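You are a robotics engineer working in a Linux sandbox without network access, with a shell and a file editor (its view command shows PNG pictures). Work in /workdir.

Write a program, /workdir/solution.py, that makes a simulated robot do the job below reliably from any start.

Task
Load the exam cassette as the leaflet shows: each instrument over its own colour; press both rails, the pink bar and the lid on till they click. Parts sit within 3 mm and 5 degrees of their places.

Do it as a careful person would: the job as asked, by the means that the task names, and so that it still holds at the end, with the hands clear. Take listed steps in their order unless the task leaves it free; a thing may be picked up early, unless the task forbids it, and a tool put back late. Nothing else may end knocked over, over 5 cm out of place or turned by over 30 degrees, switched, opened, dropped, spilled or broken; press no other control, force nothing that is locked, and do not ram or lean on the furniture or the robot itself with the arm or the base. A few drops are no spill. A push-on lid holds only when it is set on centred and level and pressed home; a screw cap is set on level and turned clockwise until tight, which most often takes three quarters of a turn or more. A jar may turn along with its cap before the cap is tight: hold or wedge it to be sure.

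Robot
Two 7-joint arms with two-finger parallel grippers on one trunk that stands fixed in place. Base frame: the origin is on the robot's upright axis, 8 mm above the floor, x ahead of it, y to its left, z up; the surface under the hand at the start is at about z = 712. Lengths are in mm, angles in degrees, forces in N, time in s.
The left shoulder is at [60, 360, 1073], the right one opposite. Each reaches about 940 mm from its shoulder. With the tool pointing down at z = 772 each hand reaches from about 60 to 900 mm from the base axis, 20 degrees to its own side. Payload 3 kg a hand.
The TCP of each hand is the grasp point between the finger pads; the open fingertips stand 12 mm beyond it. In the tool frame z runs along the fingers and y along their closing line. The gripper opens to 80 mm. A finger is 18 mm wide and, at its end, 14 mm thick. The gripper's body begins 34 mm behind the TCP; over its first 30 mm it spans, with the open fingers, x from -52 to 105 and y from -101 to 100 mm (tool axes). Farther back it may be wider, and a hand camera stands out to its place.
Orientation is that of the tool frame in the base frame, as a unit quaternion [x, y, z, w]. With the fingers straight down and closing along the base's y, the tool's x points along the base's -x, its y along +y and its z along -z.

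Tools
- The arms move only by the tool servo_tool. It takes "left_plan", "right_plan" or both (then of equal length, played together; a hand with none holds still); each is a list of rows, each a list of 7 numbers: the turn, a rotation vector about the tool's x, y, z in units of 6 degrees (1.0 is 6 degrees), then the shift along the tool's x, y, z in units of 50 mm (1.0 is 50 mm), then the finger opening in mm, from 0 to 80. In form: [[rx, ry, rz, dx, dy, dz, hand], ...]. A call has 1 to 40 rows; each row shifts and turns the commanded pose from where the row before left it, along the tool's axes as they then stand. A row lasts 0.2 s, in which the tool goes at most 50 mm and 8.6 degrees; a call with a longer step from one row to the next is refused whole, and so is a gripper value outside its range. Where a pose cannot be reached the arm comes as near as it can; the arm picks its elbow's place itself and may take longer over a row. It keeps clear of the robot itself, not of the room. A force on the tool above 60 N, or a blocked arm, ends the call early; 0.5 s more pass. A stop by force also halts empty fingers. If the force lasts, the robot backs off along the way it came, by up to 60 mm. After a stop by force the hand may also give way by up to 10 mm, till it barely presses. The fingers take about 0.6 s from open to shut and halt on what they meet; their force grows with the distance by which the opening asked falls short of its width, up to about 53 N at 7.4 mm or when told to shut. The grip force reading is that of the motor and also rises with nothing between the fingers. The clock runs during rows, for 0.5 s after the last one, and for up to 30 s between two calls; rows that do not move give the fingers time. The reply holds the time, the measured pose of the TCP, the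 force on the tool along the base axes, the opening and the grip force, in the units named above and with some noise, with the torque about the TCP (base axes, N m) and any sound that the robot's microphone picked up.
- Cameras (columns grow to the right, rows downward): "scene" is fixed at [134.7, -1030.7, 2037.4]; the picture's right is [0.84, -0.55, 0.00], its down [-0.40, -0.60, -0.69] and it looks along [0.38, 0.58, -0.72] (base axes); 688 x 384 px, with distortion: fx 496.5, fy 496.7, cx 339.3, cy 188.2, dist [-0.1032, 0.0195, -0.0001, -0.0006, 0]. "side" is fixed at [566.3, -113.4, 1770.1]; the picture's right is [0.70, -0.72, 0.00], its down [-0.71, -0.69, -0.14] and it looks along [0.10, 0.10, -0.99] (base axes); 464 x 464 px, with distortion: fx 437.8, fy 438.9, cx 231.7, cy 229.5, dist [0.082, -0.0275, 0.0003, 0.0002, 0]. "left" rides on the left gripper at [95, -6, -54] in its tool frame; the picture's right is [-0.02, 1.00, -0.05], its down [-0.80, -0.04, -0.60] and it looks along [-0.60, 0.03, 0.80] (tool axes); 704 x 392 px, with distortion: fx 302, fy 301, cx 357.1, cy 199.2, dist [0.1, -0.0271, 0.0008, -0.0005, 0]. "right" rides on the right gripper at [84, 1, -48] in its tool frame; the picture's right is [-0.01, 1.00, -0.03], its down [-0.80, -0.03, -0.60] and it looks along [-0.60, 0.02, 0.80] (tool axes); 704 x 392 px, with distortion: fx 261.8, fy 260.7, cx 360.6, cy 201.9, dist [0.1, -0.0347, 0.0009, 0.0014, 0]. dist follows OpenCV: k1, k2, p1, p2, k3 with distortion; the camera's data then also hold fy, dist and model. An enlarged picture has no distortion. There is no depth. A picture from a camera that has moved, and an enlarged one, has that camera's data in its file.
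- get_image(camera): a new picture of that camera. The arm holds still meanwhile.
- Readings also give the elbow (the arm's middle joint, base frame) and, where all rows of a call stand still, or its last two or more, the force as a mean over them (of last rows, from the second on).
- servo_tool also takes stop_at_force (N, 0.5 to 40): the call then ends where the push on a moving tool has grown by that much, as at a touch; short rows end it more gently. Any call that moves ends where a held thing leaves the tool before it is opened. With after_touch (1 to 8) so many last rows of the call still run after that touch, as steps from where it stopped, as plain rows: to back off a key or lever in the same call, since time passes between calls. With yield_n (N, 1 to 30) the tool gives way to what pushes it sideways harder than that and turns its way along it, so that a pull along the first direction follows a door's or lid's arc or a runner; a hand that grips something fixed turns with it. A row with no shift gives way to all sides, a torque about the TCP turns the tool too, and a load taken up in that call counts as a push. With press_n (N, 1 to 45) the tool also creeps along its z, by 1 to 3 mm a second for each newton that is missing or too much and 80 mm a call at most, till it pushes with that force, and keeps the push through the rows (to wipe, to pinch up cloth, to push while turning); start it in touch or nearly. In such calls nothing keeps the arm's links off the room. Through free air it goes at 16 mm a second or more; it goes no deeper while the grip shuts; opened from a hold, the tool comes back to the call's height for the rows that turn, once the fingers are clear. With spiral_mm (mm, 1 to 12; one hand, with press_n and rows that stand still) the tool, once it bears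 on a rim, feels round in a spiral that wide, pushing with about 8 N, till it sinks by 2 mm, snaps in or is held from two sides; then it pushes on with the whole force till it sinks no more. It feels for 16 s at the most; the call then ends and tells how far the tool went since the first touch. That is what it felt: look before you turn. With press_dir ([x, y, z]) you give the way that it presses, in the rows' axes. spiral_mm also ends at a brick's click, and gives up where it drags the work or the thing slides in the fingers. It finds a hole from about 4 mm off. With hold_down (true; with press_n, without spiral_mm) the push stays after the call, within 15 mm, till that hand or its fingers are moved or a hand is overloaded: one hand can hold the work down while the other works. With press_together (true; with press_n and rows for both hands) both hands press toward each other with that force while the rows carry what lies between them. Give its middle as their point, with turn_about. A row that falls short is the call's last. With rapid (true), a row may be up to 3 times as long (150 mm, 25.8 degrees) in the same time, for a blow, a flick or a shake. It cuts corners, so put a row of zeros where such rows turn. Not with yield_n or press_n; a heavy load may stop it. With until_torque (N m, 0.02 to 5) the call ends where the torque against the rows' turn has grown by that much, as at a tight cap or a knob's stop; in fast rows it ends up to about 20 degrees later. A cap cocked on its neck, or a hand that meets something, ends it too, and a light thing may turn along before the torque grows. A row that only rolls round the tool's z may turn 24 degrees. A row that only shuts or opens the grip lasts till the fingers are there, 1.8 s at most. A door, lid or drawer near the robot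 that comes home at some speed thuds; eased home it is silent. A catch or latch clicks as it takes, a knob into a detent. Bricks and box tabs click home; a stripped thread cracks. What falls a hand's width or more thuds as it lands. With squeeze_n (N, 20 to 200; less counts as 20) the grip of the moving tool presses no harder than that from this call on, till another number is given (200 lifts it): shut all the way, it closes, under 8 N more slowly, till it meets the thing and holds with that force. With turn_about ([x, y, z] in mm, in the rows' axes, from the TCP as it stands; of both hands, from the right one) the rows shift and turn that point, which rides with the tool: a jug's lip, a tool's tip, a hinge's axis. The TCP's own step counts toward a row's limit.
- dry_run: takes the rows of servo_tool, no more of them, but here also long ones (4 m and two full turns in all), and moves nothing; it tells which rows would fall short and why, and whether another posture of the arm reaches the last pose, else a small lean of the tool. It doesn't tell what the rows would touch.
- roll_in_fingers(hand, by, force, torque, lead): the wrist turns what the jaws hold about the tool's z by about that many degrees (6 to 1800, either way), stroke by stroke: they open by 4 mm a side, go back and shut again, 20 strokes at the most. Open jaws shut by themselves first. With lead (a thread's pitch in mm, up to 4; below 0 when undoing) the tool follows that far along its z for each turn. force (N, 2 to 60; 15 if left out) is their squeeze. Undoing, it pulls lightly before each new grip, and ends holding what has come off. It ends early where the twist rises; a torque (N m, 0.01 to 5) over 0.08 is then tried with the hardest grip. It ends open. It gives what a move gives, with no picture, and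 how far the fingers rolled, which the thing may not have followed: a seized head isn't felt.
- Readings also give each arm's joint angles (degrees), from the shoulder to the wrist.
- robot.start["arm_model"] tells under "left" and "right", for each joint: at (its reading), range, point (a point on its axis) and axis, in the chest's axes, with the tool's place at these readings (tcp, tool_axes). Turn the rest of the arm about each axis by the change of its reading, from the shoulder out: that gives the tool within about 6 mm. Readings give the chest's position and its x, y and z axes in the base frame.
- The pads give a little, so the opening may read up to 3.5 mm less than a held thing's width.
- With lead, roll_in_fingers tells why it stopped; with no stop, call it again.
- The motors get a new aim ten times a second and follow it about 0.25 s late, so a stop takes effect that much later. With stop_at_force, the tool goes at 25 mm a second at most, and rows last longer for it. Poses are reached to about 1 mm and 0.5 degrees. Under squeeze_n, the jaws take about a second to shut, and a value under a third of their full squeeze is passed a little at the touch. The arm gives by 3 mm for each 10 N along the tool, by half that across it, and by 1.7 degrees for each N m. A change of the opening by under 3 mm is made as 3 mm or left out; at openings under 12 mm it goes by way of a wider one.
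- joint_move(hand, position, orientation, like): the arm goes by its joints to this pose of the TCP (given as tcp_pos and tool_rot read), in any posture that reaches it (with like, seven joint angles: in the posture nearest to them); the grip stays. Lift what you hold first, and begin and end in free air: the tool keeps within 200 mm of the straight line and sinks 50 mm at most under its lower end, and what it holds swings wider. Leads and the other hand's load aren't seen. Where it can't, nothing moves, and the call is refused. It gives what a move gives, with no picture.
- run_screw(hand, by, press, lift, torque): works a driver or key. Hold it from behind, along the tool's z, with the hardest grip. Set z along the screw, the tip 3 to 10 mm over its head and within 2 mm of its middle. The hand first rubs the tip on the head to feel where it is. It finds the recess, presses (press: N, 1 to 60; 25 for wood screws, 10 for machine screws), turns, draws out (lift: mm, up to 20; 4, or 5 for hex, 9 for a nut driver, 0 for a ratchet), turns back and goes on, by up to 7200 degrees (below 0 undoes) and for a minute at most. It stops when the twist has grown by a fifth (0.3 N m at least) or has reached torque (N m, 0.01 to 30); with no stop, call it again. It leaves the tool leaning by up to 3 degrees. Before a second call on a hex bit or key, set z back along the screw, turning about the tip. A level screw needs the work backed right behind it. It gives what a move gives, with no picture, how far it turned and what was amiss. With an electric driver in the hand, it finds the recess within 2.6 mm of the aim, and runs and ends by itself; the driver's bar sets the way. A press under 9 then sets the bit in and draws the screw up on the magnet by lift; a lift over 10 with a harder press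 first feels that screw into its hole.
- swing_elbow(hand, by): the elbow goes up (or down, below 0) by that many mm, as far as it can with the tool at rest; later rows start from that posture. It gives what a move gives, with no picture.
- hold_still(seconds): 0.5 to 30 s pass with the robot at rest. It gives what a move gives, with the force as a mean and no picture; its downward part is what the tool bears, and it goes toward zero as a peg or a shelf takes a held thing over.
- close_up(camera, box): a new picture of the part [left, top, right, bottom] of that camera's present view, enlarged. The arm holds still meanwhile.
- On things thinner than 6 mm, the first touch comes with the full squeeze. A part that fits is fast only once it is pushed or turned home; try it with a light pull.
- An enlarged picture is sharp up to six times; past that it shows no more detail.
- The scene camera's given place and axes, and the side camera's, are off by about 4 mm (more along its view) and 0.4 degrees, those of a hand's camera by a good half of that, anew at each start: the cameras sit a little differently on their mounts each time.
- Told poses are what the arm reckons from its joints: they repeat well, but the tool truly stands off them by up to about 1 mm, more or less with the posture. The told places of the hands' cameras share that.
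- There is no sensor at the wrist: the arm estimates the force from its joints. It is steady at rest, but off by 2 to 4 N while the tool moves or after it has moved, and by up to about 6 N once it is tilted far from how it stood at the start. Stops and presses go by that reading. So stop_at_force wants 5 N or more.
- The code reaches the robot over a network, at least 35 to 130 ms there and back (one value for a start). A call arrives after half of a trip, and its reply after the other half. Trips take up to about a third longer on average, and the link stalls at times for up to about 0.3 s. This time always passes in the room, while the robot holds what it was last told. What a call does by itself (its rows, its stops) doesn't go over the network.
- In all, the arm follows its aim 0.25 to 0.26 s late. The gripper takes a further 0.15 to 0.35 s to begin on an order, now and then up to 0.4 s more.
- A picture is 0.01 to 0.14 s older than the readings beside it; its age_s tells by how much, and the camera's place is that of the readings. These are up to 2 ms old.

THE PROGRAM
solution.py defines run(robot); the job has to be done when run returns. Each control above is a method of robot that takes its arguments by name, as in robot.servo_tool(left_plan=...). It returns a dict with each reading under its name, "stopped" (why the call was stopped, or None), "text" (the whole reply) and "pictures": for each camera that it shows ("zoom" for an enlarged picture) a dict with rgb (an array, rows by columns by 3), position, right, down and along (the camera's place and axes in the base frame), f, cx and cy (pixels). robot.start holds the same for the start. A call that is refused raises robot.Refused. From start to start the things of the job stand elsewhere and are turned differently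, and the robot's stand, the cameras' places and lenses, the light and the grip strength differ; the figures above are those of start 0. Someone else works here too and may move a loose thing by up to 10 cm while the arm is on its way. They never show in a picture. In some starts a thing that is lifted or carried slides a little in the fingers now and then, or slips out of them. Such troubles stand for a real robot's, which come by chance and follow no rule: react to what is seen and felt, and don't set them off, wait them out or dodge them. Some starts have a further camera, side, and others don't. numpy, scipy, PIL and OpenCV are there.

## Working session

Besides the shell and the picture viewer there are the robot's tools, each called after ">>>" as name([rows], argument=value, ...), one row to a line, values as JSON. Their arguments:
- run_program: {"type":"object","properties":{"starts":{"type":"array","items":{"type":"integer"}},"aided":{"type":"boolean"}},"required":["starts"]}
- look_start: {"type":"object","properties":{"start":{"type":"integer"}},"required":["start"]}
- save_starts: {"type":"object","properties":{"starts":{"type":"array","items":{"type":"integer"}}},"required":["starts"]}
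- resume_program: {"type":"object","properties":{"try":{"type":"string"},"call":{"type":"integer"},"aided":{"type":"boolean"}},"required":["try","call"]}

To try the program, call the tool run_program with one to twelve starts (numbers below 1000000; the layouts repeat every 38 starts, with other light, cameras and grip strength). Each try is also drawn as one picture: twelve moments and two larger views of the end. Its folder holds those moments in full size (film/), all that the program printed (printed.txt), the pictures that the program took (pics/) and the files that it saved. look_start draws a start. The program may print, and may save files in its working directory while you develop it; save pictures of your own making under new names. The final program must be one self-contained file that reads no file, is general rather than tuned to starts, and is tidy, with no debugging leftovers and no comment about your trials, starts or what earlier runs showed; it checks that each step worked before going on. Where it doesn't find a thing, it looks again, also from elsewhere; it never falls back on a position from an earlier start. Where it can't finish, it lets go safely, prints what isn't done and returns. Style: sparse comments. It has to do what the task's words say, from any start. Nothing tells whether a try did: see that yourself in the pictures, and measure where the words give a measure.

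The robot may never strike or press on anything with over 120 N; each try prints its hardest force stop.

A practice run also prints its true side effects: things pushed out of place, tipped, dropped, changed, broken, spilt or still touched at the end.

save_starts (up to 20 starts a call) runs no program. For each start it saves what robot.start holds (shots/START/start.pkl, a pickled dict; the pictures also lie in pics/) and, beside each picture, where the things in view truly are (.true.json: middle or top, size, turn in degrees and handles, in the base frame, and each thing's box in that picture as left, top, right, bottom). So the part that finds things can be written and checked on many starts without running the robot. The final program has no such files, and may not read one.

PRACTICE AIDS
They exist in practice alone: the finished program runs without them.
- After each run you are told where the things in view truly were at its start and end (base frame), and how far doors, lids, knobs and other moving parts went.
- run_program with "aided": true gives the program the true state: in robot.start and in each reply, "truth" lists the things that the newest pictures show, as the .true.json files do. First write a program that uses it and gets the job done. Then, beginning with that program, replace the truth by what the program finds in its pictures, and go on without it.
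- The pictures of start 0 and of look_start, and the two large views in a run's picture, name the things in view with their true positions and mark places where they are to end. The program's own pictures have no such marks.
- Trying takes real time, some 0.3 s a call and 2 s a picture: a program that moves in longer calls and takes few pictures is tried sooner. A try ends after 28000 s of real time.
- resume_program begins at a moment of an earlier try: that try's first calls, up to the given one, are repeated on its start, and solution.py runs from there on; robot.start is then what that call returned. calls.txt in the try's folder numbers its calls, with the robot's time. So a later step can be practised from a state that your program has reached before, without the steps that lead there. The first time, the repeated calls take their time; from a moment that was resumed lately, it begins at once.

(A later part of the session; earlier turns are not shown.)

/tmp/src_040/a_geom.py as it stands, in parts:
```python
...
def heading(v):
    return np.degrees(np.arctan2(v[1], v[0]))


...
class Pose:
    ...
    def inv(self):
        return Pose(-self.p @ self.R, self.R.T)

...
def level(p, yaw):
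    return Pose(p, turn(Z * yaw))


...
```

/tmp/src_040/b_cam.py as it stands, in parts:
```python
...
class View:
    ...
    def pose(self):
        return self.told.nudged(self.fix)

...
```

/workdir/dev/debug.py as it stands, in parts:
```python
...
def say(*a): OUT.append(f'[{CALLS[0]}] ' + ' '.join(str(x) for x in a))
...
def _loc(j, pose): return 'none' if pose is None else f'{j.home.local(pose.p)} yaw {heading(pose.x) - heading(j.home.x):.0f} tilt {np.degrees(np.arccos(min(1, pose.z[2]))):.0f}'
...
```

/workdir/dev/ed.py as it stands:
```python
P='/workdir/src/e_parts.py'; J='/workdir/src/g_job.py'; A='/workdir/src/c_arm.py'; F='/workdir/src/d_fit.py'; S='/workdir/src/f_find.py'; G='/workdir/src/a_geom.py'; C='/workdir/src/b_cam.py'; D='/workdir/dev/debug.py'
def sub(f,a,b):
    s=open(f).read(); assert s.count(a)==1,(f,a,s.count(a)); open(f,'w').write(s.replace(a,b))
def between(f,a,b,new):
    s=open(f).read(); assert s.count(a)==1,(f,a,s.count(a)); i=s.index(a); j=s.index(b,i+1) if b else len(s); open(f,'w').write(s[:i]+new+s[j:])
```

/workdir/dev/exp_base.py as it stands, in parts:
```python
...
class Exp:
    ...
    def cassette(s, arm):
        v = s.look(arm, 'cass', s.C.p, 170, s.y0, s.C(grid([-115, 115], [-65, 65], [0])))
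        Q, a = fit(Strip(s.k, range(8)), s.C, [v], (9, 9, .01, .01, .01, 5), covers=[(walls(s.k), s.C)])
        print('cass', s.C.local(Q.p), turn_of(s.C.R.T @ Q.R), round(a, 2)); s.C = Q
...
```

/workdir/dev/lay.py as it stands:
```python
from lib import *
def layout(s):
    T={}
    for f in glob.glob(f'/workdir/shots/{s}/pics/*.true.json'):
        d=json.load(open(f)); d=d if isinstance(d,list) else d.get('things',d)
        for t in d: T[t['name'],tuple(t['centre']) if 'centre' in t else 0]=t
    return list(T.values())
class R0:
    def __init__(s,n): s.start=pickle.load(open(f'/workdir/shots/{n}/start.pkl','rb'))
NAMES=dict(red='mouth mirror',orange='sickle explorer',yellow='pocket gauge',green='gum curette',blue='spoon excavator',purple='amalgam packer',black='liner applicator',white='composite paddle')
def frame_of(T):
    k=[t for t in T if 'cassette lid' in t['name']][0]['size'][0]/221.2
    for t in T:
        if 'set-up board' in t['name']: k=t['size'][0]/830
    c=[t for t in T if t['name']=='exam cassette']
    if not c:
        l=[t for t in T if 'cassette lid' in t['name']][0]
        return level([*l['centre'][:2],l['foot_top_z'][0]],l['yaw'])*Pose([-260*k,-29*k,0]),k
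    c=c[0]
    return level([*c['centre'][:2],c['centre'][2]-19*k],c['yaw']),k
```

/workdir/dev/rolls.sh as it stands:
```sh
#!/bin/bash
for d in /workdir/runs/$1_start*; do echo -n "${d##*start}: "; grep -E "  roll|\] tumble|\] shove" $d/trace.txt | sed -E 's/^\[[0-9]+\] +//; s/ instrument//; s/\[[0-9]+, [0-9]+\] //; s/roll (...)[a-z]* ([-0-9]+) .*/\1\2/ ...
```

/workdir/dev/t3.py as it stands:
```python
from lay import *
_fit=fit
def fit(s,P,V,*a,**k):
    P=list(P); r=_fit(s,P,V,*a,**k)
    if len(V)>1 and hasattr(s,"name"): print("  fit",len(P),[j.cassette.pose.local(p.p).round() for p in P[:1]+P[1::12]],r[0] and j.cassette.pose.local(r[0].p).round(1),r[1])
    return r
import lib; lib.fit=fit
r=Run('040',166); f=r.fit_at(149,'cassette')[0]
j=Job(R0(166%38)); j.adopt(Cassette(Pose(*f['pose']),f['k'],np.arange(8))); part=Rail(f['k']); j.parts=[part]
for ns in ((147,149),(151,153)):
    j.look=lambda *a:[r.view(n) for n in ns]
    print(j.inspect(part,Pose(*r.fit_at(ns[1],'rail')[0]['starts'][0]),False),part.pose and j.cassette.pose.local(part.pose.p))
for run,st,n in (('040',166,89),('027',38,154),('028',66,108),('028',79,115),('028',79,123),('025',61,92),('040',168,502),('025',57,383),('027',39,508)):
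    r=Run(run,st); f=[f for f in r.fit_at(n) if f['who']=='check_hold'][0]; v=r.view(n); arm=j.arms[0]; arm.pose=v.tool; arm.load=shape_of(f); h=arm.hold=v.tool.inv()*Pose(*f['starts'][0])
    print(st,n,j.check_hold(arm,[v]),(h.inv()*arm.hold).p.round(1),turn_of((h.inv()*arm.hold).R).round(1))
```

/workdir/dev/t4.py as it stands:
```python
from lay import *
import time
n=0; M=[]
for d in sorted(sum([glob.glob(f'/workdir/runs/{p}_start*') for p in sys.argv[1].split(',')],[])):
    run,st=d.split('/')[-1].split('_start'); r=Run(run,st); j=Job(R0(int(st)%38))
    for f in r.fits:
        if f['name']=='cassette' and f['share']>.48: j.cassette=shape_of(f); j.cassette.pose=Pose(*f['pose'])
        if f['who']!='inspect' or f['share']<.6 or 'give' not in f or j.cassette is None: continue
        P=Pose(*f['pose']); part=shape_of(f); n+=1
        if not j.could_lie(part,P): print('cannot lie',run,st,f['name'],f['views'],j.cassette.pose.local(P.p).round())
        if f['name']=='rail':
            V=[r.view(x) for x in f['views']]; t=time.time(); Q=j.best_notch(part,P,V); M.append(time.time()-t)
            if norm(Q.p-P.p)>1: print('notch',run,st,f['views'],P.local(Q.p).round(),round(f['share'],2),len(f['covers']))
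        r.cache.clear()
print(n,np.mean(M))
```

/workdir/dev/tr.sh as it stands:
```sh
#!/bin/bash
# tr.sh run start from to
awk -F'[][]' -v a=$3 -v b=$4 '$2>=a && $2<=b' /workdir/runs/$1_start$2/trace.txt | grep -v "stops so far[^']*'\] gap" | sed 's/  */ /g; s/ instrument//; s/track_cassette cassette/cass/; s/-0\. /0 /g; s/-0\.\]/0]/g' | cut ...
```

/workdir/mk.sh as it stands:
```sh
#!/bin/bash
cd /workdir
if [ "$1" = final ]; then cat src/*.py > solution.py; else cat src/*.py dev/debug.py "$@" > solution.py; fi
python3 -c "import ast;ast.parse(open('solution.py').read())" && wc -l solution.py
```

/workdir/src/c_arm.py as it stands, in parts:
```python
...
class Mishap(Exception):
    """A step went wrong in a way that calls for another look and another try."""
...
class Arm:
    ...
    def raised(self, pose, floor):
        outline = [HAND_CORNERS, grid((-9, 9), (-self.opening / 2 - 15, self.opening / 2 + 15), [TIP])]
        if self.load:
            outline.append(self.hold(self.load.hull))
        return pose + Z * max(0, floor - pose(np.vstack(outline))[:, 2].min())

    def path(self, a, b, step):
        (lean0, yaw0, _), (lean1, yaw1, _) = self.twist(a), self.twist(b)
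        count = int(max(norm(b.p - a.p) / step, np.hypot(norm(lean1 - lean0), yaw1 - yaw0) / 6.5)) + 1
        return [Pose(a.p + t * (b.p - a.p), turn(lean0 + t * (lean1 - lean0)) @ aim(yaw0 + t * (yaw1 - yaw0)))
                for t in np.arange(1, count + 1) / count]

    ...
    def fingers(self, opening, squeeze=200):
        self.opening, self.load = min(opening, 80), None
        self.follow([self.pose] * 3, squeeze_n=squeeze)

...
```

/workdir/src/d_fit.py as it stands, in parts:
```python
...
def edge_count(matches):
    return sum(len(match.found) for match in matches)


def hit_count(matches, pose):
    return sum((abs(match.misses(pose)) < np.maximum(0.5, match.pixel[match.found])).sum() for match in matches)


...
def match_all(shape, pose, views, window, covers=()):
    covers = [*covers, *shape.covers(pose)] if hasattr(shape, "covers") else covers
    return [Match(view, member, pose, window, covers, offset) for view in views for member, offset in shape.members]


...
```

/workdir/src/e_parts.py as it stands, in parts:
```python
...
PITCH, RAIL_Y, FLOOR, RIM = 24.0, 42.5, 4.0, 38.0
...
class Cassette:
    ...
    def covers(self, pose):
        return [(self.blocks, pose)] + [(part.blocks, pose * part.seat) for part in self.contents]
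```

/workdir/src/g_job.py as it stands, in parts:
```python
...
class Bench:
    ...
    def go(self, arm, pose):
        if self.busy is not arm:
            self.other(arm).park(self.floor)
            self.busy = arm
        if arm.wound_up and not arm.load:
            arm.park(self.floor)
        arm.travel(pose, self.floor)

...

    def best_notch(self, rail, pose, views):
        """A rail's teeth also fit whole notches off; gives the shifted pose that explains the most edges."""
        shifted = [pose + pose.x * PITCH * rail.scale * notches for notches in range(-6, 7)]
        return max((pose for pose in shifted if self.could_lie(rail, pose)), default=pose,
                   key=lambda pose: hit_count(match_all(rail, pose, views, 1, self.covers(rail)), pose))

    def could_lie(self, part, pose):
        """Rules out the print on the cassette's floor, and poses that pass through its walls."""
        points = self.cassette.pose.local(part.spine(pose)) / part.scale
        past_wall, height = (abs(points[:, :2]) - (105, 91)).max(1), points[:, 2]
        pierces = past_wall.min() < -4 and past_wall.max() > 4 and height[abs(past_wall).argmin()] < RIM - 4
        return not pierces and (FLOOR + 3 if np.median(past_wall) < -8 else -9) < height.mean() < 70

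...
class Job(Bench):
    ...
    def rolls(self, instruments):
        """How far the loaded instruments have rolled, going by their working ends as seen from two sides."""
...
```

View /workdir/out/a.png

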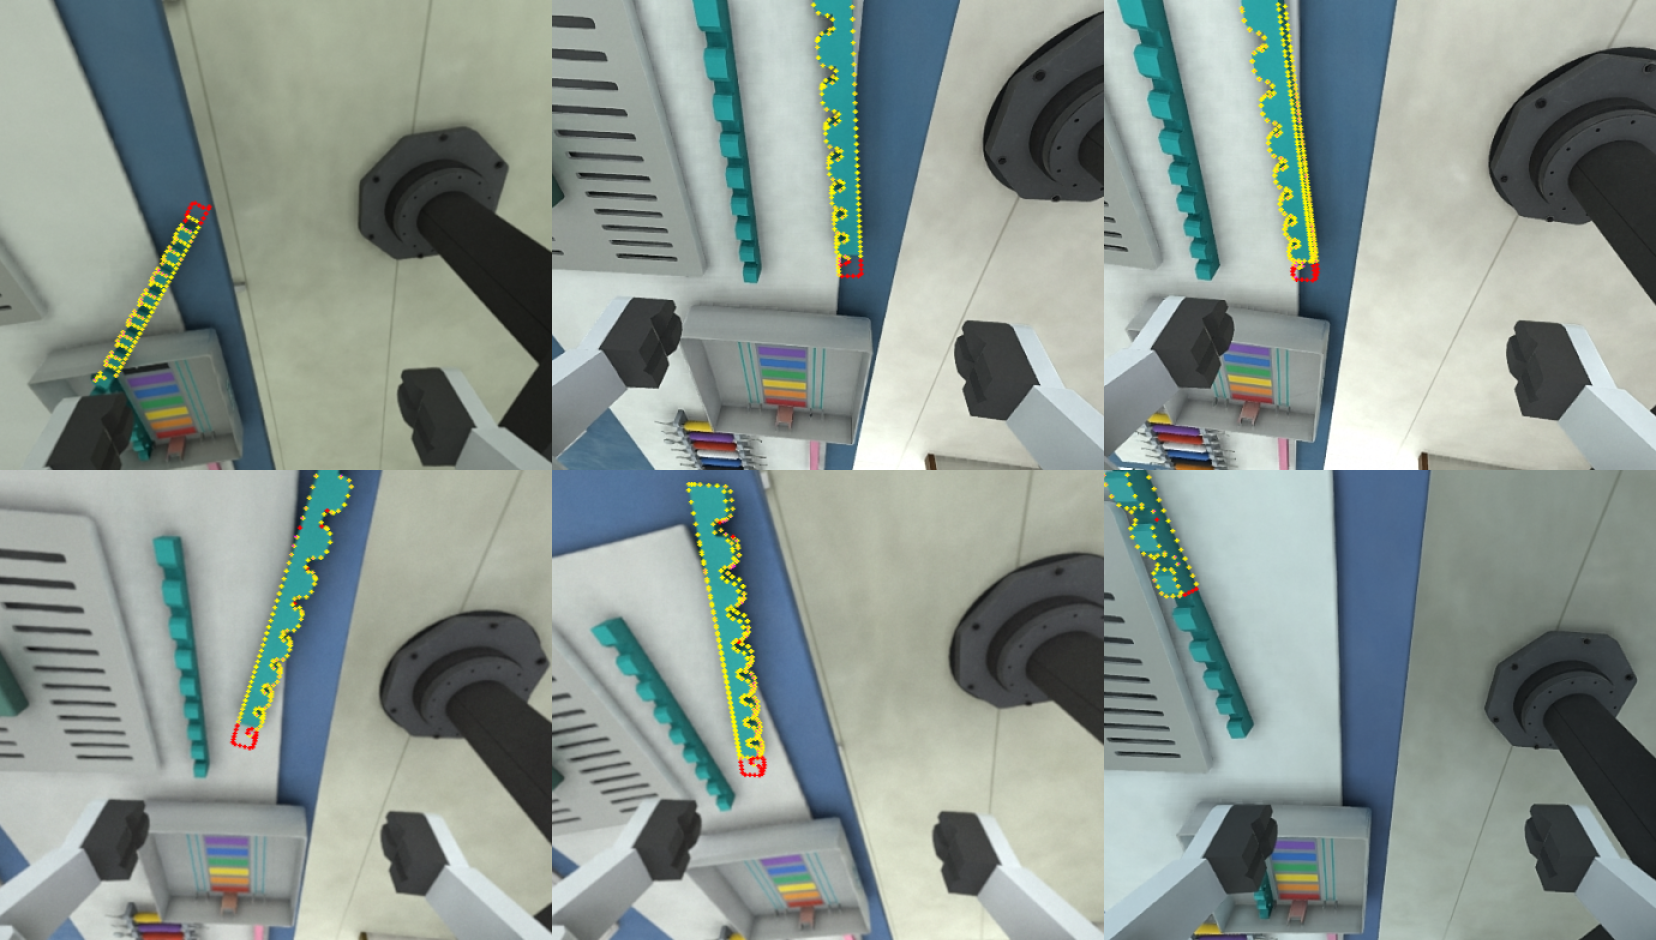

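```bash
cd /workdir/dev; export OMP_NUM_THREADS=1; python3 - <<'E'
from ed import *
between(J,'    def best_notch(','    def could_lie(','''    def best_notch(self, rail, pose, views):
        """A rail's teeth also fit whole notches off; gives the shifted pose that the views bear out best."""
        def support(pose):
            matches = match_all(rail, pose, views, 1, self.covers(rail))
            return hit_count(matches, pose) - 0.45 * edge_count(matches)

        shifted = [pose + pose.x * PITCH * rail.scale * notches for notches in range(-6, 7)]
        return max((pose for pose in shifted if self.could_lie(rail, pose)), key=support, default=pose)

''')
E
python3 t3.py | head -6 | grep True; python3 t4.py 040,033,025 & python3 t4.py 028,030,027; wait
```

```text
True [ 0.29978809 41.02839942 14.41691535]
True [-0.75611001 41.14597143 13.67932662]
notch 025 51 [260, 262] [22. -0. -0.] 0.67 2
notch 033 139 [81, 83] [-23.   0.   0.] 0.87 1
notch 033 139 [85, 87] [-23.  -0.  -0.] 0.86 1
cannot lie 040 166 rail [147, 149] [115.  41.  15.]
notch 040 166 [147, 149] [115.   0.   0.] 0.76 1
cannot lie 040 166 rail [151, 153] [-23.  41.  14.]
notch 040 166 [151, 153] [-23.  -0.   0.] 0.8 1
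740 0.042764431839689206
notch 028 81 [76, 78] [-24.  -0.  -0.] 0.77 1
notch 028 81 [80, 82] [-24.   0.  -0.] 0.73 2
notch 028 82 [120, 122] [90.  0. -0.] 0.85 2
736 0.04642526904741923
```

```bash
cd /workdir; grep -H "Trying again" runs/0{24,25,27,28,30,33,35,36,37,38,39,40}_*/printed.txt | sed -E 's/runs.//; s/.printed.txt//; s/_start/:/; s/Trying again: the//' | grep -v "does not go on" | awk '{printf "%s; ", $0}' | cut -c1-3500; ./mk.sh; cat > dev/x_drop.py <<'E'
DROPS = {}
def _hover(self, arm, seat, height, old=Job.hover):
    part = arm.load
    if not part.clicks and part.name not in DROPS:
        rng = np.random.default_rng(CALLS[0]); t = DROPS[part.name] = rng.uniform(0, 1)
        if rng.uniform() < 0.5:
            goal = arm.raised(self.cassette.pose * seat * arm.hold.inv() + Z * height, self.floor); way = arm.path(arm.raised(arm.pose, self.floor), goal, 5)
            self.go(arm, way[int(t * len(way))]); say('## DROP', part.name, _loc(self, arm.pose * arm.hold))
            arm.fingers(30); part.pose = level((*(arm.pose * arm.hold).p[:2], part.pose.p[2]), heading((arm.pose * arm.hold).x)); raise Mishap('dropped on purpose')
    return old(self, arm, seat, height)
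Job.hover = _hover
E
```

```text
025:46:[50]  pink bar slipped out.; 025:51:[92]  left arm fell short.; 025:51:[193]  left arm fell short.; 025:51:[248]  left arm fell short.; 025:51:[573]  lid is no longer where it was.; 025:53:[383]  pink bar slipped out.; 025:61:[406]  pink bar slipped out.; 025:66:[67]  right arm fell short.; 025:66:[74]  right arm fell short.; 025:66:[77]  right arm fell short.; 025:66:[80]  right arm fell short.; 025:66:[83]  right arm fell short.; 025:66:[86]  right arm fell short.; 025:66:[89]  right arm fell short.; 025:66:[92]  right arm fell short.; 025:66:[95]  right arm fell short.; 025:66:[98]  right arm fell short.; 027:51:[355]  pink bar is no longer where it was.; 028:38:[145]  rail is no longer where it was.; 028:39:[80]  rail is no longer where it was.; 028:82:[114]  rail is no longer where it was.; 028:83:[328]  pink bar is no longer where it was.; 033:139:[110]  rail sits badly in the fingers.; 033:143:[308]  white instrument sits badly in the fingers.; 033:143:[416]  lid is no longer where it was.; 035:150:[46]  pink bar is no longer where it was.; 036:151:[396]  cassette is no longer where it was.; 036:151:[402]  cassette is no longer where it was.; 036:151:[408]  cassette is no longer where it was.; 036:151:[414]  cassette is no longer where it was.; 036:151:[420]  cassette is no longer where it was.; 036:151:[426]  cassette is no longer where it was.; 036:151:[432]  cassette is no longer where it was.; 036:151:[438]  cassette is no longer where it was.; 036:151:[444]  cassette is no longer where it was.; 036:151:[450]  cassette is no longer where it was.; 038:151:[46]  pink bar is no longer where it was.; 038:151:[64]  pink bar slipped out.; 039:143:[345]  white instrument sits badly in the fingers.; 039:151:[84]  rail is no longer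 where it was.; 
1696 solution.py
```

>>> run_program(starts=[166,139,200,201,202,203,204,205,206,207,208,209], aided=true)

```text
start 166: the program ran to its end; ended at 879 s after 543 calls; force stops 0; side effects: none; picture: runs/041_start166/film.png
truly, at the start (base frame, mm): mouth mirror middle [789.0, 225.0, 749.0], turned -81.0 degrees; sickle explorer middle [764.0, 317.0, 749.0], turned -81.0 degrees; pocket gauge middle [788.0, 161.0, 749.0], turned -81.0 degrees; gum curette middle [755.0, 379.0, 749.0], turned 99.0 degrees; spoon excavator middle [769.0, 286.0, 749.0], turned -81.0 degrees; amalgam packer middle [784.0, 192.0, 749.0], turned -81.0 degrees; liner applicator middle [760.0, 348.0, 749.0], turned 99.0 degrees; composite paddle middle [774.0, 254.0, 749.0], turned -81.0 degrees; notched rail middle [706.0, -259.0, 746.0], turned -79.0 degrees; notched rail middle [759.0, -255.0, 746.0], turned -81.0 degrees; hold-down bar middle [640.0, 54.0, 742.0], turned 88.0 degrees; slotted cassette lid middle [893.0, -234.0, 750.0], turned -81.0 degrees; cassette set-up board middle [802.0, 12.0, 742.0], turned -81.0 degrees; exam cassette middle [825.0, 16.0, 755.0], turned -81.0 degrees
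truly, at the end (base frame, mm): sickle explorer middle [816.0, 74.0, 753.0], turned -81.0 degrees; pocket gauge middle [821.0, 51.0, 753.0], turned -81.0 degrees; gum curette middle [823.0, 28.0, 753.0], turned 99.0 degrees; spoon excavator middle [827.0, 6.0, 753.0], turned -81.0 degrees; amalgam packer middle [831.0, -17.0, 753.0], turned -81.0 degrees; composite paddle middle [837.0, -62.0, 753.0], turned -81.0 degrees; notched rail middle [865.0, 23.0, 750.0], turned -81.0 degrees; notched rail middle [785.0, 11.0, 750.0], turned -81.0 degrees; slotted cassette lid middle [825.0, 17.0, 780.0], turned -81.0 degrees
[120] Trying again: the rail is no longer where it was.
[537] The cassette is loaded and closed.

start 139: the program ran to its end; ended at 848 s after 507 calls; force stops 0; side effects: none; picture: runs/041_start139/film.png
truly, at the start (base frame, mm): mouth mirror middle [838.0, 125.0, 740.0], turned -99.0 degrees; sickle explorer middle [848.0, 253.0, 740.0], turned -99.0 degrees; pocket gauge middle [818.0, 63.0, 740.0], turned -99.0 degrees; gum curette middle [853.0, 284.0, 740.0], turned 81.0 degrees; spoon excavator middle [838.0, 190.0, 740.0], turned -99.0 degrees; amalgam packer middle [823.0, 95.0, 740.0], turned -99.0 degrees; liner applicator middle [843.0, 221.0, 740.0], turned -99.0 degrees; composite paddle middle [833.0, 158.0, 740.0], turned -99.0 degrees; notched rail middle [587.0, -351.0, 733.0], turned 88.0 degrees; notched rail middle [660.0, -330.0, 737.0], turned -99.0 degrees; hold-down bar middle [626.0, 54.0, 725.0], turned 81.0 degrees; slotted cassette lid middle [796.0, -352.0, 741.0], turned -99.0 degrees; cassette set-up board middle [784.0, -85.0, 733.0], turned -99.0 degrees; exam cassette middle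 [808.0, -89.0, 746.0], turned -99.0 degrees
truly, at the end (base frame, mm): mouth mirror middle [832.0, -8.0, 744.0], turned -99.0 degrees; pocket gauge middle [814.0, -53.0, 744.0], turned -99.0 degrees; gum curette middle [810.0, -76.0, 744.0], turned 81.0 degrees; spoon excavator middle [806.0, -99.0, 744.0], turned -99.0 degrees; liner applicator middle [798.0, -145.0, 744.0], turned -99.0 degrees; composite paddle middle [796.0, -168.0, 744.0], turned -99.0 degrees; notched rail middle [767.0, -81.0, 741.0], turned 81.0 degrees; notched rail middle [848.0, -94.0, 741.0], turned -99.0 degrees; slotted cassette lid middle [808.0, -87.0, 771.0], turned -99.0 degrees
[501] The cassette is loaded and closed.

start 200: the program ran to its end; ended at 891 s after 530 calls; force stops 0; side effects: none; picture: runs/041_start200/film.png
truly, at the start (base frame, mm): mouth mirror middle [809.0, 179.0, 743.0], turned -89.0 degrees; sickle explorer middle [797.0, 272.0, 743.0], turned -89.0 degrees; pocket gauge middle [800.0, 116.0, 743.0], turned -89.0 degrees; gum curette middle [795.0, 335.0, 743.0], turned 91.0 degrees; spoon excavator middle [797.0, 241.0, 743.0], turned -89.0 degrees; amalgam packer middle [800.0, 147.0, 743.0], turned -89.0 degrees; liner applicator middle [796.0, 304.0, 743.0], turned 91.0 degrees; composite paddle middle [798.0, 210.0, 743.0], turned -89.0 degrees; notched rail middle [663.0, -330.0, 735.0], turned 99.0 degrees; notched rail middle [718.0, -291.0, 739.0], turned -89.0 degrees; hold-down bar middle [654.0, -32.0, 735.0], turned 94.0 degrees; slotted cassette lid middle [853.0, -287.0, 743.0], turned -89.0 degrees; exam cassette middle [818.0, -32.0, 748.0], turned -89.0 degrees; cassette set-up board middle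 [795.0, -33.0, 735.0], turned -89.0 degrees
truly, at the end (base frame, mm): mouth mirror middle [826.0, 47.0, 746.0], turned -89.0 degrees; sickle explorer middle [816.0, 23.0, 746.0], turned -88.0 degrees; pocket gauge middle [817.0, 1.0, 746.0], turned -89.0 degrees; gum curette middle [817.0, -22.0, 746.0], turned 92.0 degrees; spoon excavator middle [819.0, -45.0, 746.0], turned -89.0 degrees; notched rail middle [777.0, -34.0, 743.0], turned 91.0 degrees; notched rail middle [858.0, -32.0, 743.0], turned -88.0 degrees; slotted cassette lid middle [817.0, -33.0, 773.0], turned 91.0 degrees
[475] Trying again: the lid slipped out.
[524] The cassette is loaded and closed.

start 201: the program ran to its end; ended at 647 s after 427 calls; force stops 0; side effects: none; picture: runs/041_start201/film.png
truly, at the start (base frame, mm): mouth mirror middle [777.0, 207.0, 741.0], turned -92.0 degrees; sickle explorer middle [770.0, 300.0, 741.0], turned -92.0 degrees; pocket gauge middle [764.0, 145.0, 741.0], turned -92.0 degrees; gum curette middle [771.0, 331.0, 741.0], turned -92.0 degrees; spoon excavator middle [769.0, 269.0, 741.0], turned -92.0 degrees; amalgam packer middle [765.0, 176.0, 741.0], turned -92.0 degrees; liner applicator middle [772.0, 361.0, 741.0], turned -92.0 degrees; composite paddle middle [767.0, 238.0, 741.0], turned -92.0 degrees; notched rail middle [615.0, -249.0, 737.0], turned 88.0 degrees; notched rail middle [660.0, -250.0, 737.0], turned -92.0 degrees; hold-down bar middle [551.0, 34.0, 726.0], turned -91.0 degrees; slotted cassette lid middle [793.0, -255.0, 741.0], turned -92.0 degrees; cassette set-up board middle [750.0, -1.0, 733.0], turned -92.0 degrees; exam cassette middle [773.0, -1.0, 746.0], turned -92.0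 degrees
truly, at the end (base frame, mm): sickle explorer middle [773.0, 55.0, 744.0], turned -92.0 degrees; pocket gauge middle [772.0, 32.0, 744.0], turned -92.0 degrees; gum curette middle [772.0, 10.0, 744.0], turned -92.0 degrees; spoon excavator middle [772.0, -13.0, 744.0], turned -92.0 degrees; amalgam packer middle [771.0, -35.0, 744.0], turned -92.0 degrees; liner applicator middle [769.0, -57.0, 744.0], turned -92.0 degrees; composite paddle middle [769.0, -79.0, 744.0], turned -92.0 degrees; notched rail middle [731.0, 0.0, 741.0], turned 88.0 degrees; notched rail middle [811.0, -3.0, 741.0], turned -92.0 degrees; slotted cassette lid middle [771.0, -1.0, 770.0], turned -92.0 degrees
[421] The cassette is loaded and closed.

start 202: the program ran to its end; ended at 817 s after 509 calls; force stops 0; side effects: none; picture: runs/041_start202/film.png
truly, at the start (base frame, mm): mouth mirror middle [792.0, 94.0, 747.0], turned -90.0 degrees; sickle explorer middle [782.0, 224.0, 747.0], turned -90.0 degrees; pocket gauge middle [781.0, 29.0, 747.0], turned -90.0 degrees; gum curette middle [782.0, 257.0, 747.0], turned 90.0 degrees; spoon excavator middle [782.0, 159.0, 747.0], turned -90.0 degrees; amalgam packer middle [781.0, 62.0, 747.0], turned -90.0 degrees; liner applicator middle [782.0, 192.0, 747.0], turned -90.0 degrees; composite paddle middle [782.0, 127.0, 747.0], turned -90.0 degrees; notched rail middle [631.0, -396.0, 743.0], turned 89.0 degrees; notched rail middle [683.0, -391.0, 743.0], turned -90.0 degrees; hold-down bar middle [626.0, 13.0, 739.0], turned -104.0 degrees; slotted cassette lid middle [823.0, -391.0, 748.0], turned -90.0 degrees; exam cassette middle [795.0, -125.0, 753.0], turned -90.0 degrees; cassette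 set-up board middle [770.0, -125.0, 739.0], turned -90.0 degrees
truly, at the end (base frame, mm): sickle explorer middle [792.0, -65.0, 751.0], turned -90.0 degrees; pocket gauge middle [793.0, -89.0, 751.0], turned -90.0 degrees; gum curette middle [793.0, -113.0, 751.0], turned 90.0 degrees; spoon excavator middle [791.0, -136.0, 751.0], turned -90.0 degrees; amalgam packer middle [793.0, -160.0, 751.0], turned -91.0 degrees; composite paddle middle [791.0, -208.0, 751.0], turned -91.0 degrees; notched rail middle [834.0, -125.0, 747.0], turned 90.0 degrees; notched rail middle [751.0, -125.0, 747.0], turned -90.0 degrees; slotted cassette lid middle [792.0, -125.0, 778.0], turned -90.0 degrees
[503] The cassette is loaded and closed.

start 203: the program ran to its end; ended at 819 s after 487 calls; force stops 0; side effects: none; picture: runs/041_start203/film.png
truly, at the start (base frame, mm): mouth mirror middle [784.0, 157.0, 742.0], turned -81.0 degrees; sickle explorer middle [760.0, 246.0, 742.0], turned -81.0 degrees; pocket gauge middle [784.0, 95.0, 742.0], turned -81.0 degrees; gum curette middle [755.0, 277.0, 742.0], turned 99.0 degrees; spoon excavator middle [765.0, 216.0, 742.0], turned -81.0 degrees; amalgam packer middle [779.0, 125.0, 742.0], turned -81.0 degrees; liner applicator middle [750.0, 307.0, 742.0], turned 99.0 degrees; composite paddle middle [769.0, 186.0, 742.0], turned -81.0 degrees; notched rail middle [712.0, -317.0, 738.0], turned -81.0 degrees; notched rail middle [681.0, -373.0, 730.0], turned -80.0 degrees; hold-down bar middle [674.0, -74.0, 734.0], turned 103.0 degrees; slotted cassette lid middle [886.0, -290.0, 742.0], turned -81.0 degrees; cassette set-up board middle [797.0, -50.0, 734.0], turned -81.0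 degrees; exam cassette middle [820.0, -46.0, 747.0], turned -81.0 degrees
truly, at the end (base frame, mm): mouth mirror middle [816.0, 32.0, 745.0], turned -81.0 degrees; sickle explorer middle [810.0, 8.0, 745.0], turned -81.0 degrees; pocket gauge middle [814.0, -14.0, 745.0], turned -81.0 degrees; gum curette middle [816.0, -35.0, 745.0], turned 99.0 degrees; spoon excavator middle [821.0, -58.0, 745.0], turned -81.0 degrees; amalgam packer middle [823.0, -80.0, 745.0], turned -81.0 degrees; liner applicator middle [826.0, -102.0, 745.0], turned 99.0 degrees; composite paddle middle [830.0, -124.0, 745.0], turned -81.0 degrees; notched rail middle [857.0, -41.0, 742.0], turned -81.0 degrees; notched rail middle [779.0, -53.0, 742.0], turned -81.0 degrees; hold-down bar middle [818.0, -47.0, 757.0], turned 99.0 degrees; slotted cassette lid middle [818.0, -47.0, 771.0], turned 99.0 degrees
[481] The cassette is loaded and closed.

start 204: the program ran to its end; ended at 804 s after 483 calls; force stops 0; side effects: none; picture: runs/041_start204/film.png
truly, at the start (base frame, mm): mouth mirror middle [789.0, 225.0, 749.0], turned -81.0 degrees; sickle explorer middle [764.0, 317.0, 749.0], turned -81.0 degrees; pocket gauge middle [788.0, 161.0, 749.0], turned -81.0 degrees; gum curette middle [755.0, 379.0, 749.0], turned 99.0 degrees; spoon excavator middle [769.0, 286.0, 749.0], turned -81.0 degrees; amalgam packer middle [784.0, 192.0, 749.0], turned -81.0 degrees; liner applicator middle [760.0, 348.0, 749.0], turned 99.0 degrees; composite paddle middle [774.0, 254.0, 749.0], turned -81.0 degrees; notched rail middle [706.0, -259.0, 746.0], turned -79.0 degrees; notched rail middle [759.0, -255.0, 746.0], turned -81.0 degrees; hold-down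 bar middle [640.0, 54.0, 742.0], turned 88.0 degrees; slotted cassette lid middle [893.0, -234.0, 750.0], turned -81.0 degrees; cassette set-up board middle [802.0, 12.0, 742.0], turned -81.0 degrees; exam cassette middle [825.0, 16.0, 755.0], turned -81.0 degrees
truly, at the end (base frame, mm): sickle explorer middle [815.0, 72.0, 753.0], turned -81.0 degrees; pocket gauge middle [818.0, 50.0, 753.0], turned -81.0 degrees; gum curette middle [822.0, 27.0, 753.0], turned 99.0 degrees; spoon excavator middle [826.0, 5.0, 753.0], turned -81.0 degrees; amalgam packer middle [829.0, -18.0, 753.0], turned -81.0 degrees; liner applicator middle [832.0, -41.0, 753.0], turned 98.0 degrees; composite paddle middle [836.0, -63.0, 753.0], turned -81.0 degrees; notched rail middle [863.0, 22.0, 750.0], turned -81.0 degrees; notched rail middle [783.0, 9.0, 750.0], turned -81.0 degrees; slotted cassette lid middle [823.0, 16.0, 780.0], turned -81.0 degrees
[477] The cassette is loaded and closed.

start 205: the program ran to its end; ended at 801 s after 531 calls; force stops 0; side effects: none; picture: runs/041_start205/film.png
truly, at the start (base frame, mm): mouth mirror middle [759.0, 240.0, 742.0], turned -80.0 degrees; sickle explorer middle [733.0, 330.0, 742.0], turned -80.0 degrees; pocket gauge middle [760.0, 177.0, 742.0], turned -80.0 degrees; gum curette middle [727.0, 361.0, 742.0], turned 100.0 degrees; spoon excavator middle [738.0, 300.0, 742.0], turned -80.0 degrees; amalgam packer middle [755.0, 208.0, 742.0], turned -80.0 degrees; liner applicator middle [721.0, 391.0, 742.0], turned 100.0 degrees; composite paddle middle [744.0, 269.0, 742.0], turned -80.0 degrees; notched rail middle [695.0, -260.0, 739.0], turned 96.0 degrees; notched rail middle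 [674.0, -328.0, 733.0], turned -86.0 degrees; hold-down bar middle [656.0, 28.0, 735.0], turned 104.0 degrees; slotted cassette lid middle [874.0, -211.0, 743.0], turned -80.0 degrees; cassette set-up board middle [778.0, 30.0, 735.0], turned -80.0 degrees; exam cassette middle [801.0, 34.0, 748.0], turned -80.0 degrees
truly, at the end (base frame, mm): sickle explorer middle [791.0, 90.0, 746.0], turned -80.0 degrees; pocket gauge middle [795.0, 68.0, 746.0], turned -79.0 degrees; gum curette middle [798.0, 45.0, 746.0], turned 100.0 degrees; spoon excavator middle [803.0, 23.0, 746.0], turned -80.0 degrees; amalgam packer middle [807.0, 1.0, 746.0], turned -80.0 degrees; composite paddle middle [815.0, -44.0, 746.0], turned -80.0 degrees; notched rail middle [761.0, 27.0, 742.0], turned 100.0 degrees; notched rail middle [840.0, 41.0, 742.0], turned -80.0 degrees; hold-down bar middle [800.0, 34.0, 758.0], turned 100.0 degrees; slotted cassette lid middle [800.0, 34.0, 772.0], turned -80.0 degrees
[525] The cassette is loaded and closed.

start 206: the program ran to its end; ended at 898 s after 546 calls; force stops 0; side effects: none; picture: runs/041_start206/film.png
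truly, at the start (base frame, mm): mouth mirror middle [796.0, 153.0, 741.0], turned -85.0 degrees; sickle explorer middle [774.0, 279.0, 741.0], turned 95.0 degrees; pocket gauge middle [791.0, 89.0, 741.0], turned -85.0 degrees; gum curette middle [777.0, 247.0, 741.0], turned 95.0 degrees; spoon excavator middle [780.0, 215.0, 741.0], turned -85.0 degrees; amalgam packer middle [788.0, 120.0, 741.0], turned -85.0 degrees; liner applicator middle [771.0, 311.0, 741.0], turned 95.0 degrees; composite paddle middle [783.0, 184.0, 741.0], turned -85.0 degrees; notched rail middle [659.0, -387.0, 732.0], turned 78.0 degrees; notched rail middle [735.0, -330.0, 737.0], turned -85.0 degrees; hold-down bar middle [660.0, 85.0, 733.0], turned -79.0 degrees; slotted cassette lid middle [872.0, -317.0, 741.0], turned -85.0 degrees; cassette set-up board middle [795.0, -63.0, 733.0], turned -85.0 degrees
truly, at the end (base frame, mm): sickle explorer middle [815.0, -4.0, 745.0], turned 95.0 degrees; pocket gauge middle [818.0, -27.0, 745.0], turned -85.0 degrees; gum curette middle [819.0, -50.0, 745.0], turned 95.0 degrees; spoon excavator middle [822.0, -73.0, 745.0], turned -85.0 degrees; amalgam packer middle [823.0, -96.0, 745.0], turned -85.0 degrees; composite paddle middle [826.0, -143.0, 745.0], turned -85.0 degrees; notched rail middle [779.0, -65.0, 741.0], turned 95.0 degrees; notched rail middle [860.0, -58.0, 741.0], turned -85.0 degrees; slotted cassette lid middle [820.0, -62.0, 771.0], turned 95.0 degrees
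[540] The cassette is loaded and closed.

start 207: the program ran to its end; ended at 960 s after 580 calls; force stops 0; side effects: none; picture: runs/041_start207/film.png
truly, at the start (base frame, mm): mouth mirror middle [813.0, 154.0, 737.0], turned -85.0 degrees; sickle explorer middle [794.0, 245.0, 737.0], turned -85.0 degrees; pocket gauge middle [808.0, 91.0, 737.0], turned -85.0 degrees; gum curette middle [791.0, 275.0, 737.0], turned -85.0 degrees; spoon excavator middle [797.0, 214.0, 737.0], turned -85.0 degrees; amalgam packer middle [805.0, 122.0, 737.0], turned -85.0 degrees; liner applicator middle [788.0, 306.0, 737.0], turned -85.0 degrees; composite paddle middle [799.0, 183.0, 737.0], turned -85.0 degrees; notched rail middle [699.0, -316.0, 733.0], turned -83.0 degrees; notched rail middle [756.0, -313.0, 733.0], turned -85.0 degrees; hold-down bar middle [713.0, -97.0, 729.0], turned 102.0 degrees; slotted cassette lid middle [888.0, -300.0, 737.0], turned -85.0 degrees; cassette set-up board middle [813.0, -55.0, 729.0], turned -85.0 degrees; exam cassette middle [836.0, -52.0, 742.0], turned -85.0 degrees
truly, at the end (base frame, mm): mouth mirror middle [839.0, 25.0, 740.0], turned -84.0 degrees; sickle explorer middle [831.0, 2.0, 740.0], turned -84.0 degrees; pocket gauge middle [832.0, -21.0, 740.0], turned -84.0 degrees; gum curette middle [836.0, -43.0, 740.0], turned -84.0 degrees; spoon excavator middle [839.0, -65.0, 740.0], turned -84.0 degrees; liner applicator middle [841.0, -110.0, 740.0], turned -84.0 degrees; notched rail middle [876.0, -50.0, 737.0], turned -84.0 degrees; notched rail middle [797.0, -58.0, 737.0], turned -84.0 degrees; hold-down bar middle [836.0, -54.0, 752.0], turned 96.0 degrees; slotted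 cassette lid middle [836.0, -54.0, 766.0], turned -84.0 degrees
[117] Trying again: the rail is no longer where it was.
[574] The cassette is loaded and closed.

start 208: the program ran to its end; ended at 866 s after 487 calls; force stops 0; side effects: none; picture: runs/041_start208/film.png
truly, at the start (base frame, mm): mouth mirror middle [805.0, 104.0, 735.0], turned -87.0 degrees; sickle explorer middle [788.0, 232.0, 735.0], turned -87.0 degrees; pocket gauge middle [797.0, 38.0, 735.0], turned -87.0 degrees; gum curette middle [786.0, 265.0, 735.0], turned 93.0 degrees; spoon excavator middle [791.0, 168.0, 735.0], turned -87.0 degrees; amalgam packer middle [796.0, 71.0, 735.0], turned -87.0 degrees; liner applicator middle [789.0, 200.0, 735.0], turned -87.0 degrees; composite paddle middle [793.0, 135.0, 735.0], turned -87.0 degrees; notched rail middle [649.0, -377.0, 728.0], turned 74.0 degrees; notched rail middle [723.0, -384.0, 731.0], turned -87.0 degrees; hold-down bar middle [662.0, -104.0, 727.0], turned 89.0 degrees; slotted cassette lid middle [862.0, -377.0, 736.0], turned -87.0 degrees; cassette set-up board middle [795.0, -115.0, 727.0], turned -87.0 degrees; exam cassette middle [820.0, -114.0, 741.0], turned -87.0 degrees
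truly, at the end (base frame, mm): mouth mirror middle [825.0, -31.0, 739.0], turned -87.0 degrees; pocket gauge middle [817.0, -79.0, 739.0], turned -87.0 degrees; gum curette middle [818.0, -102.0, 739.0], turned 93.0 degrees; spoon excavator middle [818.0, -126.0, 739.0], turned -87.0 degrees; liner applicator middle [821.0, -173.0, 739.0], turned -87.0 degrees; notched rail middle [777.0, -116.0, 735.0], turned 93.0 degrees; notched rail middle [860.0, -112.0, 735.0], turned -87.0 degrees; slotted cassette lid middle [818.0, -114.0, 766.0], turned 93.0 degrees
[481] The cassette is loaded and closed.

start 209: the program ran to its end; ended at 910 s after 579 calls; force stops 0; side effects: none; picture: runs/041_start209/film.png
truly, at the start (base frame, mm): mouth mirror middle [768.0, 184.0, 737.0], turned -83.0 degrees; sickle explorer middle [745.0, 280.0, 737.0], turned 97.0 degrees; pocket gauge middle [766.0, 117.0, 737.0], turned -83.0 degrees; gum curette middle [740.0, 312.0, 737.0], turned -83.0 degrees; spoon excavator middle [749.0, 247.0, 737.0], turned -83.0 degrees; amalgam packer middle [762.0, 150.0, 737.0], turned -83.0 degrees; liner applicator middle [736.0, 344.0, 737.0], turned -83.0 degrees; composite paddle middle [753.0, 215.0, 737.0], turned -83.0 degrees; notched rail middle [638.0, -338.0, 725.0], turned -84.0 degrees; notched rail middle [726.0, -314.0, 733.0], turned -83.0 degrees; hold-down bar middle [630.0, 15.0, 729.0], turned 88.0 degrees; slotted cassette lid middle [865.0, -296.0, 737.0], turned -83.0 degrees; cassette set-up board middle [776.0, -38.0, 729.0], turned -83.0 degrees; exam cassette middle [801.0, -34.0, 742.0], turned -83.0 degrees
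truly, at the end (base frame, mm): mouth mirror middle [799.0, 51.0, 741.0], turned -82.0 degrees; sickle explorer middle [791.0, 25.0, 741.0], turned 98.0 degrees; pocket gauge middle [794.0, 1.0, 741.0], turned -82.0 degrees; gum curette middle [798.0, -22.0, 741.0], turned -82.0 degrees; spoon excavator middle [801.0, -45.0, 741.0], turned -82.0 degrees; amalgam packer middle [804.0, -69.0, 741.0], turned -82.0 degrees; liner applicator middle [806.0, -93.0, 741.0], turned -82.0 degrees; composite paddle middle [809.0, -116.0, 741.0], turned -82.0 degrees; notched rail middle [758.0, -39.0, 737.0], turned -82.0 degrees; notched rail middle [841.0, -28.0, 737.0], turned -82.0 degrees; hold-down bar middle [800.0, -34.0, 753.0], turned 98.0 degrees; slotted cassette lid middle [800.0, -34.0, 768.0], turned 98.0 degrees
[573] The cassette is loaded and closed.
```

```bash
cd /workdir/dev; export OMP_NUM_THREADS=1; cat > all.sh <<'E'
#!/bin/bash
python3 rep.py $1 | grep -v "feel .* touch" | sed -E 's/ unseen 0//; s/ home.*//; s/ +/ /g' | tr '\n' ' ' | sed 's/== [0-9]*_start/\n/g'; echo; ./rolls.sh $1 | sed -E 's/ ?[a-z]{3}-?(0|5|10) / /g; s/ ?[a-z]{3}-?(0|5|10) / /g; s/ +/ /g' | grep -vE '^[0-9]+: $'
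E
chmod +x all.sh; ./all.sh 041; ./tr.sh 036 151 385 403 150
```

```text
139  [50] feel left pick 4.2 STOP [0.3 0.3 4.2]  [125] fit check_hold rail [125] 0.93 x1 [ 1. -0.6 -0.2] [-1.9 0.2 0. ]  [130] fit check_hold rail [129, 130] 0.80 x1 [ 1.3 0.4 -0.1] [2.9 0.1 0.2]  [503] SCORE (1.3, 0, 'explorer') (1.1, 0, 'rail') yaw 0 
166  [48] fit pick pink bar [48] 0.78 x1 [ 2.1 1.3 -0. ] [-0. 0. 0.2]  [120] fit pick rail [120] 0.00 x1 [0. 0. 0.] [0. 0. 0.]  [120] ## Trying again: the rail is no longer where it was.  [144] fit check_hold rail [144] 0.65 x30 [ 1. -0. -0.1] [ 0. -2.2 0.1]  [366] fit track_cassette cassette [364, 366] 0.56 x1 [0.7 2.3 0. ] [ 0. 0. -0.6]  [370] fit track_cassette cassette [368, 370] 0.57 x1 [ 0.2 -0.3 0. ] [-0. 0. 0.]  [479] fit track_cassette cassette [477, 479] 0.57 x1 [-0.9 0.1 -0. ] [-0. 0. 0.2]  [539] SCORE (1.5, 0, 'gauge') (1.2, 0, 'applicator') yaw 0 
200  [475] text right ['stopped in row 5 (right hand): the held thing left the tool; the commanded pose is now the measured one'] gap 0.0  [475] ## Trying again: the lid slipped out.  [526] SCORE (2.5, 0, 'packer') (2.0, 0, 'excavator') yaw 1 
201  [104] fit track_cassette cassette [102, 104] 0.87 x1 [ 0.2 -2.6 -0. ] [ 0. -0. -0.2]  [339] fit track_cassette cassette [337, 339] 0.59 x1 [0.7 1. 0. ] [-0. -0. -0.]  [423] SCORE (1.6, 0, 'excavator') (1.2, 0, 'paddle') yaw 0 
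202  [357] fit track_cassette cassette [355, 357] 0.59 x1 [0.5 0.1 0. ] [0. 0. 0.]  [505] SCORE (1.3, 0, 'excavator') (1.1, 1, 'packer') yaw 1 
203  [118] feel right pick 4.5 STOP [-0.7 0.7 4.6]  [122] fit check_hold rail [122] 0.93 x1 [1.2 0.6 0. ] [-2.5 -0.1 -0.4]  [444] fit check_hold lid [444] 0.78 x16 [-0.1 0.3 -2.3] [ 0.1 0.1 -0.3]  [451] fit check_hold lid [451] 0.80 x1 [ 0.1 0.1 -3.9] [-0.1 -0.6 0.1]  [483] SCORE (1.3, 0, 'gauge') (1.3, 0, 'excavator') yaw 0 
204  [479] SCORE (1.4, 0, 'excavator') (1.3, 0, 'explorer') yaw 1 
205  [86] feel right pick 2.1 STOP [ 0.9 -0.1 2.2]  [90] fit check_hold rail [90] 0.90 x1 [0.2 0.2 0.3] [-2.7 -0.3 0.1]  [146] fit track_cassette cassette [144, 146] 0.91 x1 [ 0.4 -4.1 -0. ] [-0. -0. -0.]  [393] fit track_cassette cassette [391, 393] 0.58 x1 [0.2 0.1 0. ] [-0. -0. 0.1]  [413] fit track_cassette cassette [411, 413] 0.57 x1 [0.3 0.2 0. ] [-0. -0. -0.]  [433] fit track_cassette cassette [431, 433] 0.57 x1 [-0.1 -0.3 -0. ] [-0. -0. 0.]  [527] SCORE (1.2, 0, 'paddle') (1.2, 0, 'packer') yaw 1 
206  [103] fit track_cassette cassette [101, 103] 0.86 x1 [ 1.3 -4.1 -0. ] [ 0. -0. -0.]  [129] fit check_hold rail [129] 0.90 x16 [ 0.2 -0. -3. ] [ 0. -3.9 0. ]  [405] fit track_cassette cassette [403, 405] 0.57 x1 [-0.4 -0.1 -0. ] [-0. -0. -0.2]  [506] feel right pick -0.3 STOP [-0.1 -0.7 -0.3]  [510] fit check_hold lid [510] 0.75 x16 [-0.4 0.1 -4.7] [ 0.2 -0.5 0.1]  [542] SCORE (1.4, 0, 'excavator') (1.3, 0, 'paddle') yaw 0 
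207  [117] fit pick rail [117] 0.00 x1 [0. 0. 0.] [0. 0. 0.]  [117] ## Trying again: the rail is no longer where it was.  [300] fit pick purple instrument [300] 1.00 x1 [ 2.6 0.2 -0. ] [ 0. -0. 0.1]  [350] fit pick white instrument [350] 0.88 x1 [2.1 0.1 0. ] [-0. 0. 0.1]  [355] fit track_cassette cassette [355] 0.59 x1 [-1.9 1.7 0. ] [-0. 0. 0.1]  [371] fit track_cassette cassette [369, 371] 0.66 x1 [ 3. -1.4 -0. ] [-0. 0. 0.1]  [576] SCORE (1.8, 0, 'excavator') (1.6, 0, 'packer') yaw 0 
208  [483] SCORE (1.1, 0, 'explorer') (1.0, 0, 'packer') yaw 0 
209  [75] fit inspect rail [73, 75] 0.56 x1 [ 0.1 0.5 -7. ] [-52.4 0.6 0.3]  [83] fit inspect rail [81, 83] 0.55 x1 [ 0.3 0.7 -7.5] [-52.2 0.5 0.3]  [91] fit inspect rail [89, 91] 0.57 x1 [ 0. 0.5 -7.3] [-53.4 0.6 0.3]  [113] fit track_cassette cassette [111, 113] 0.93 x1 [-0.1 2.9 0. ] [-0. 0. 0.1]  [131] feel right pick 3.1 STOP [-0.1 -0.5 3.1]  [135] fit check_hold rail [135] 0.91 x1 [0.5 0.9 0.3] [ 4.1 0. -0.4]  [351] fit pick white instrument [351] 0.88 x1 [3.1 0.1 0. ] [0. 0. 0.1]  [370] slide bedded white instrument [368, 370] -2.2 0.37  [374] slide bedded white instrument [372, 374] -2.5 0.47  [575] SCORE (2.7, 0, 'paddle') (2.3, 0, 'applicator') yaw 0 
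139: red45 gre-20 Tred1 
166: whi20 red40 Tred1 red30 Tred1 
200: Swhi-2.5 red-40 Tred-1 
202: blu30 Tblu1 red40 Tred1 
204: blu-15 
205: bla-25 Tbla-1 red40 gre45 Tred1 red45 gre45 Tred1 red20 gre45 Tgre1 red20 
206: ora-90 Tora-1 ora-40 Tora-1 
207: pur-20 whi50 Twhi1 pur-20 whi-45 Twhi-1 pur-20 whi-30 Twhi-1 pur-20 yel-45 gre25 Tyel-1 ora-15 gre15 
208: whi-15 
209: Swhi3.0 Swhi2.8 Swhi2.5 red40 Tred1 red15 
[386] feel right touch 1.2 [0 -0.1 1.2]
[388] tumble white 1
[390] feel right touch 4.3 STOP [0.8 0.1 4.3]
[396] fit cass [394, 396] 0.16 x1 [ 1.4 2.4 0 ] [0 0. 0.5]
[396] ## Trying again: the cassette is no longer where it was.
[402] fit cass [400, 402] 0.15 x1 [ 1.8 2.4 0 ] [0. 0. 0.5]
[402] ## Trying again: the cassette is no longer where it was.
```

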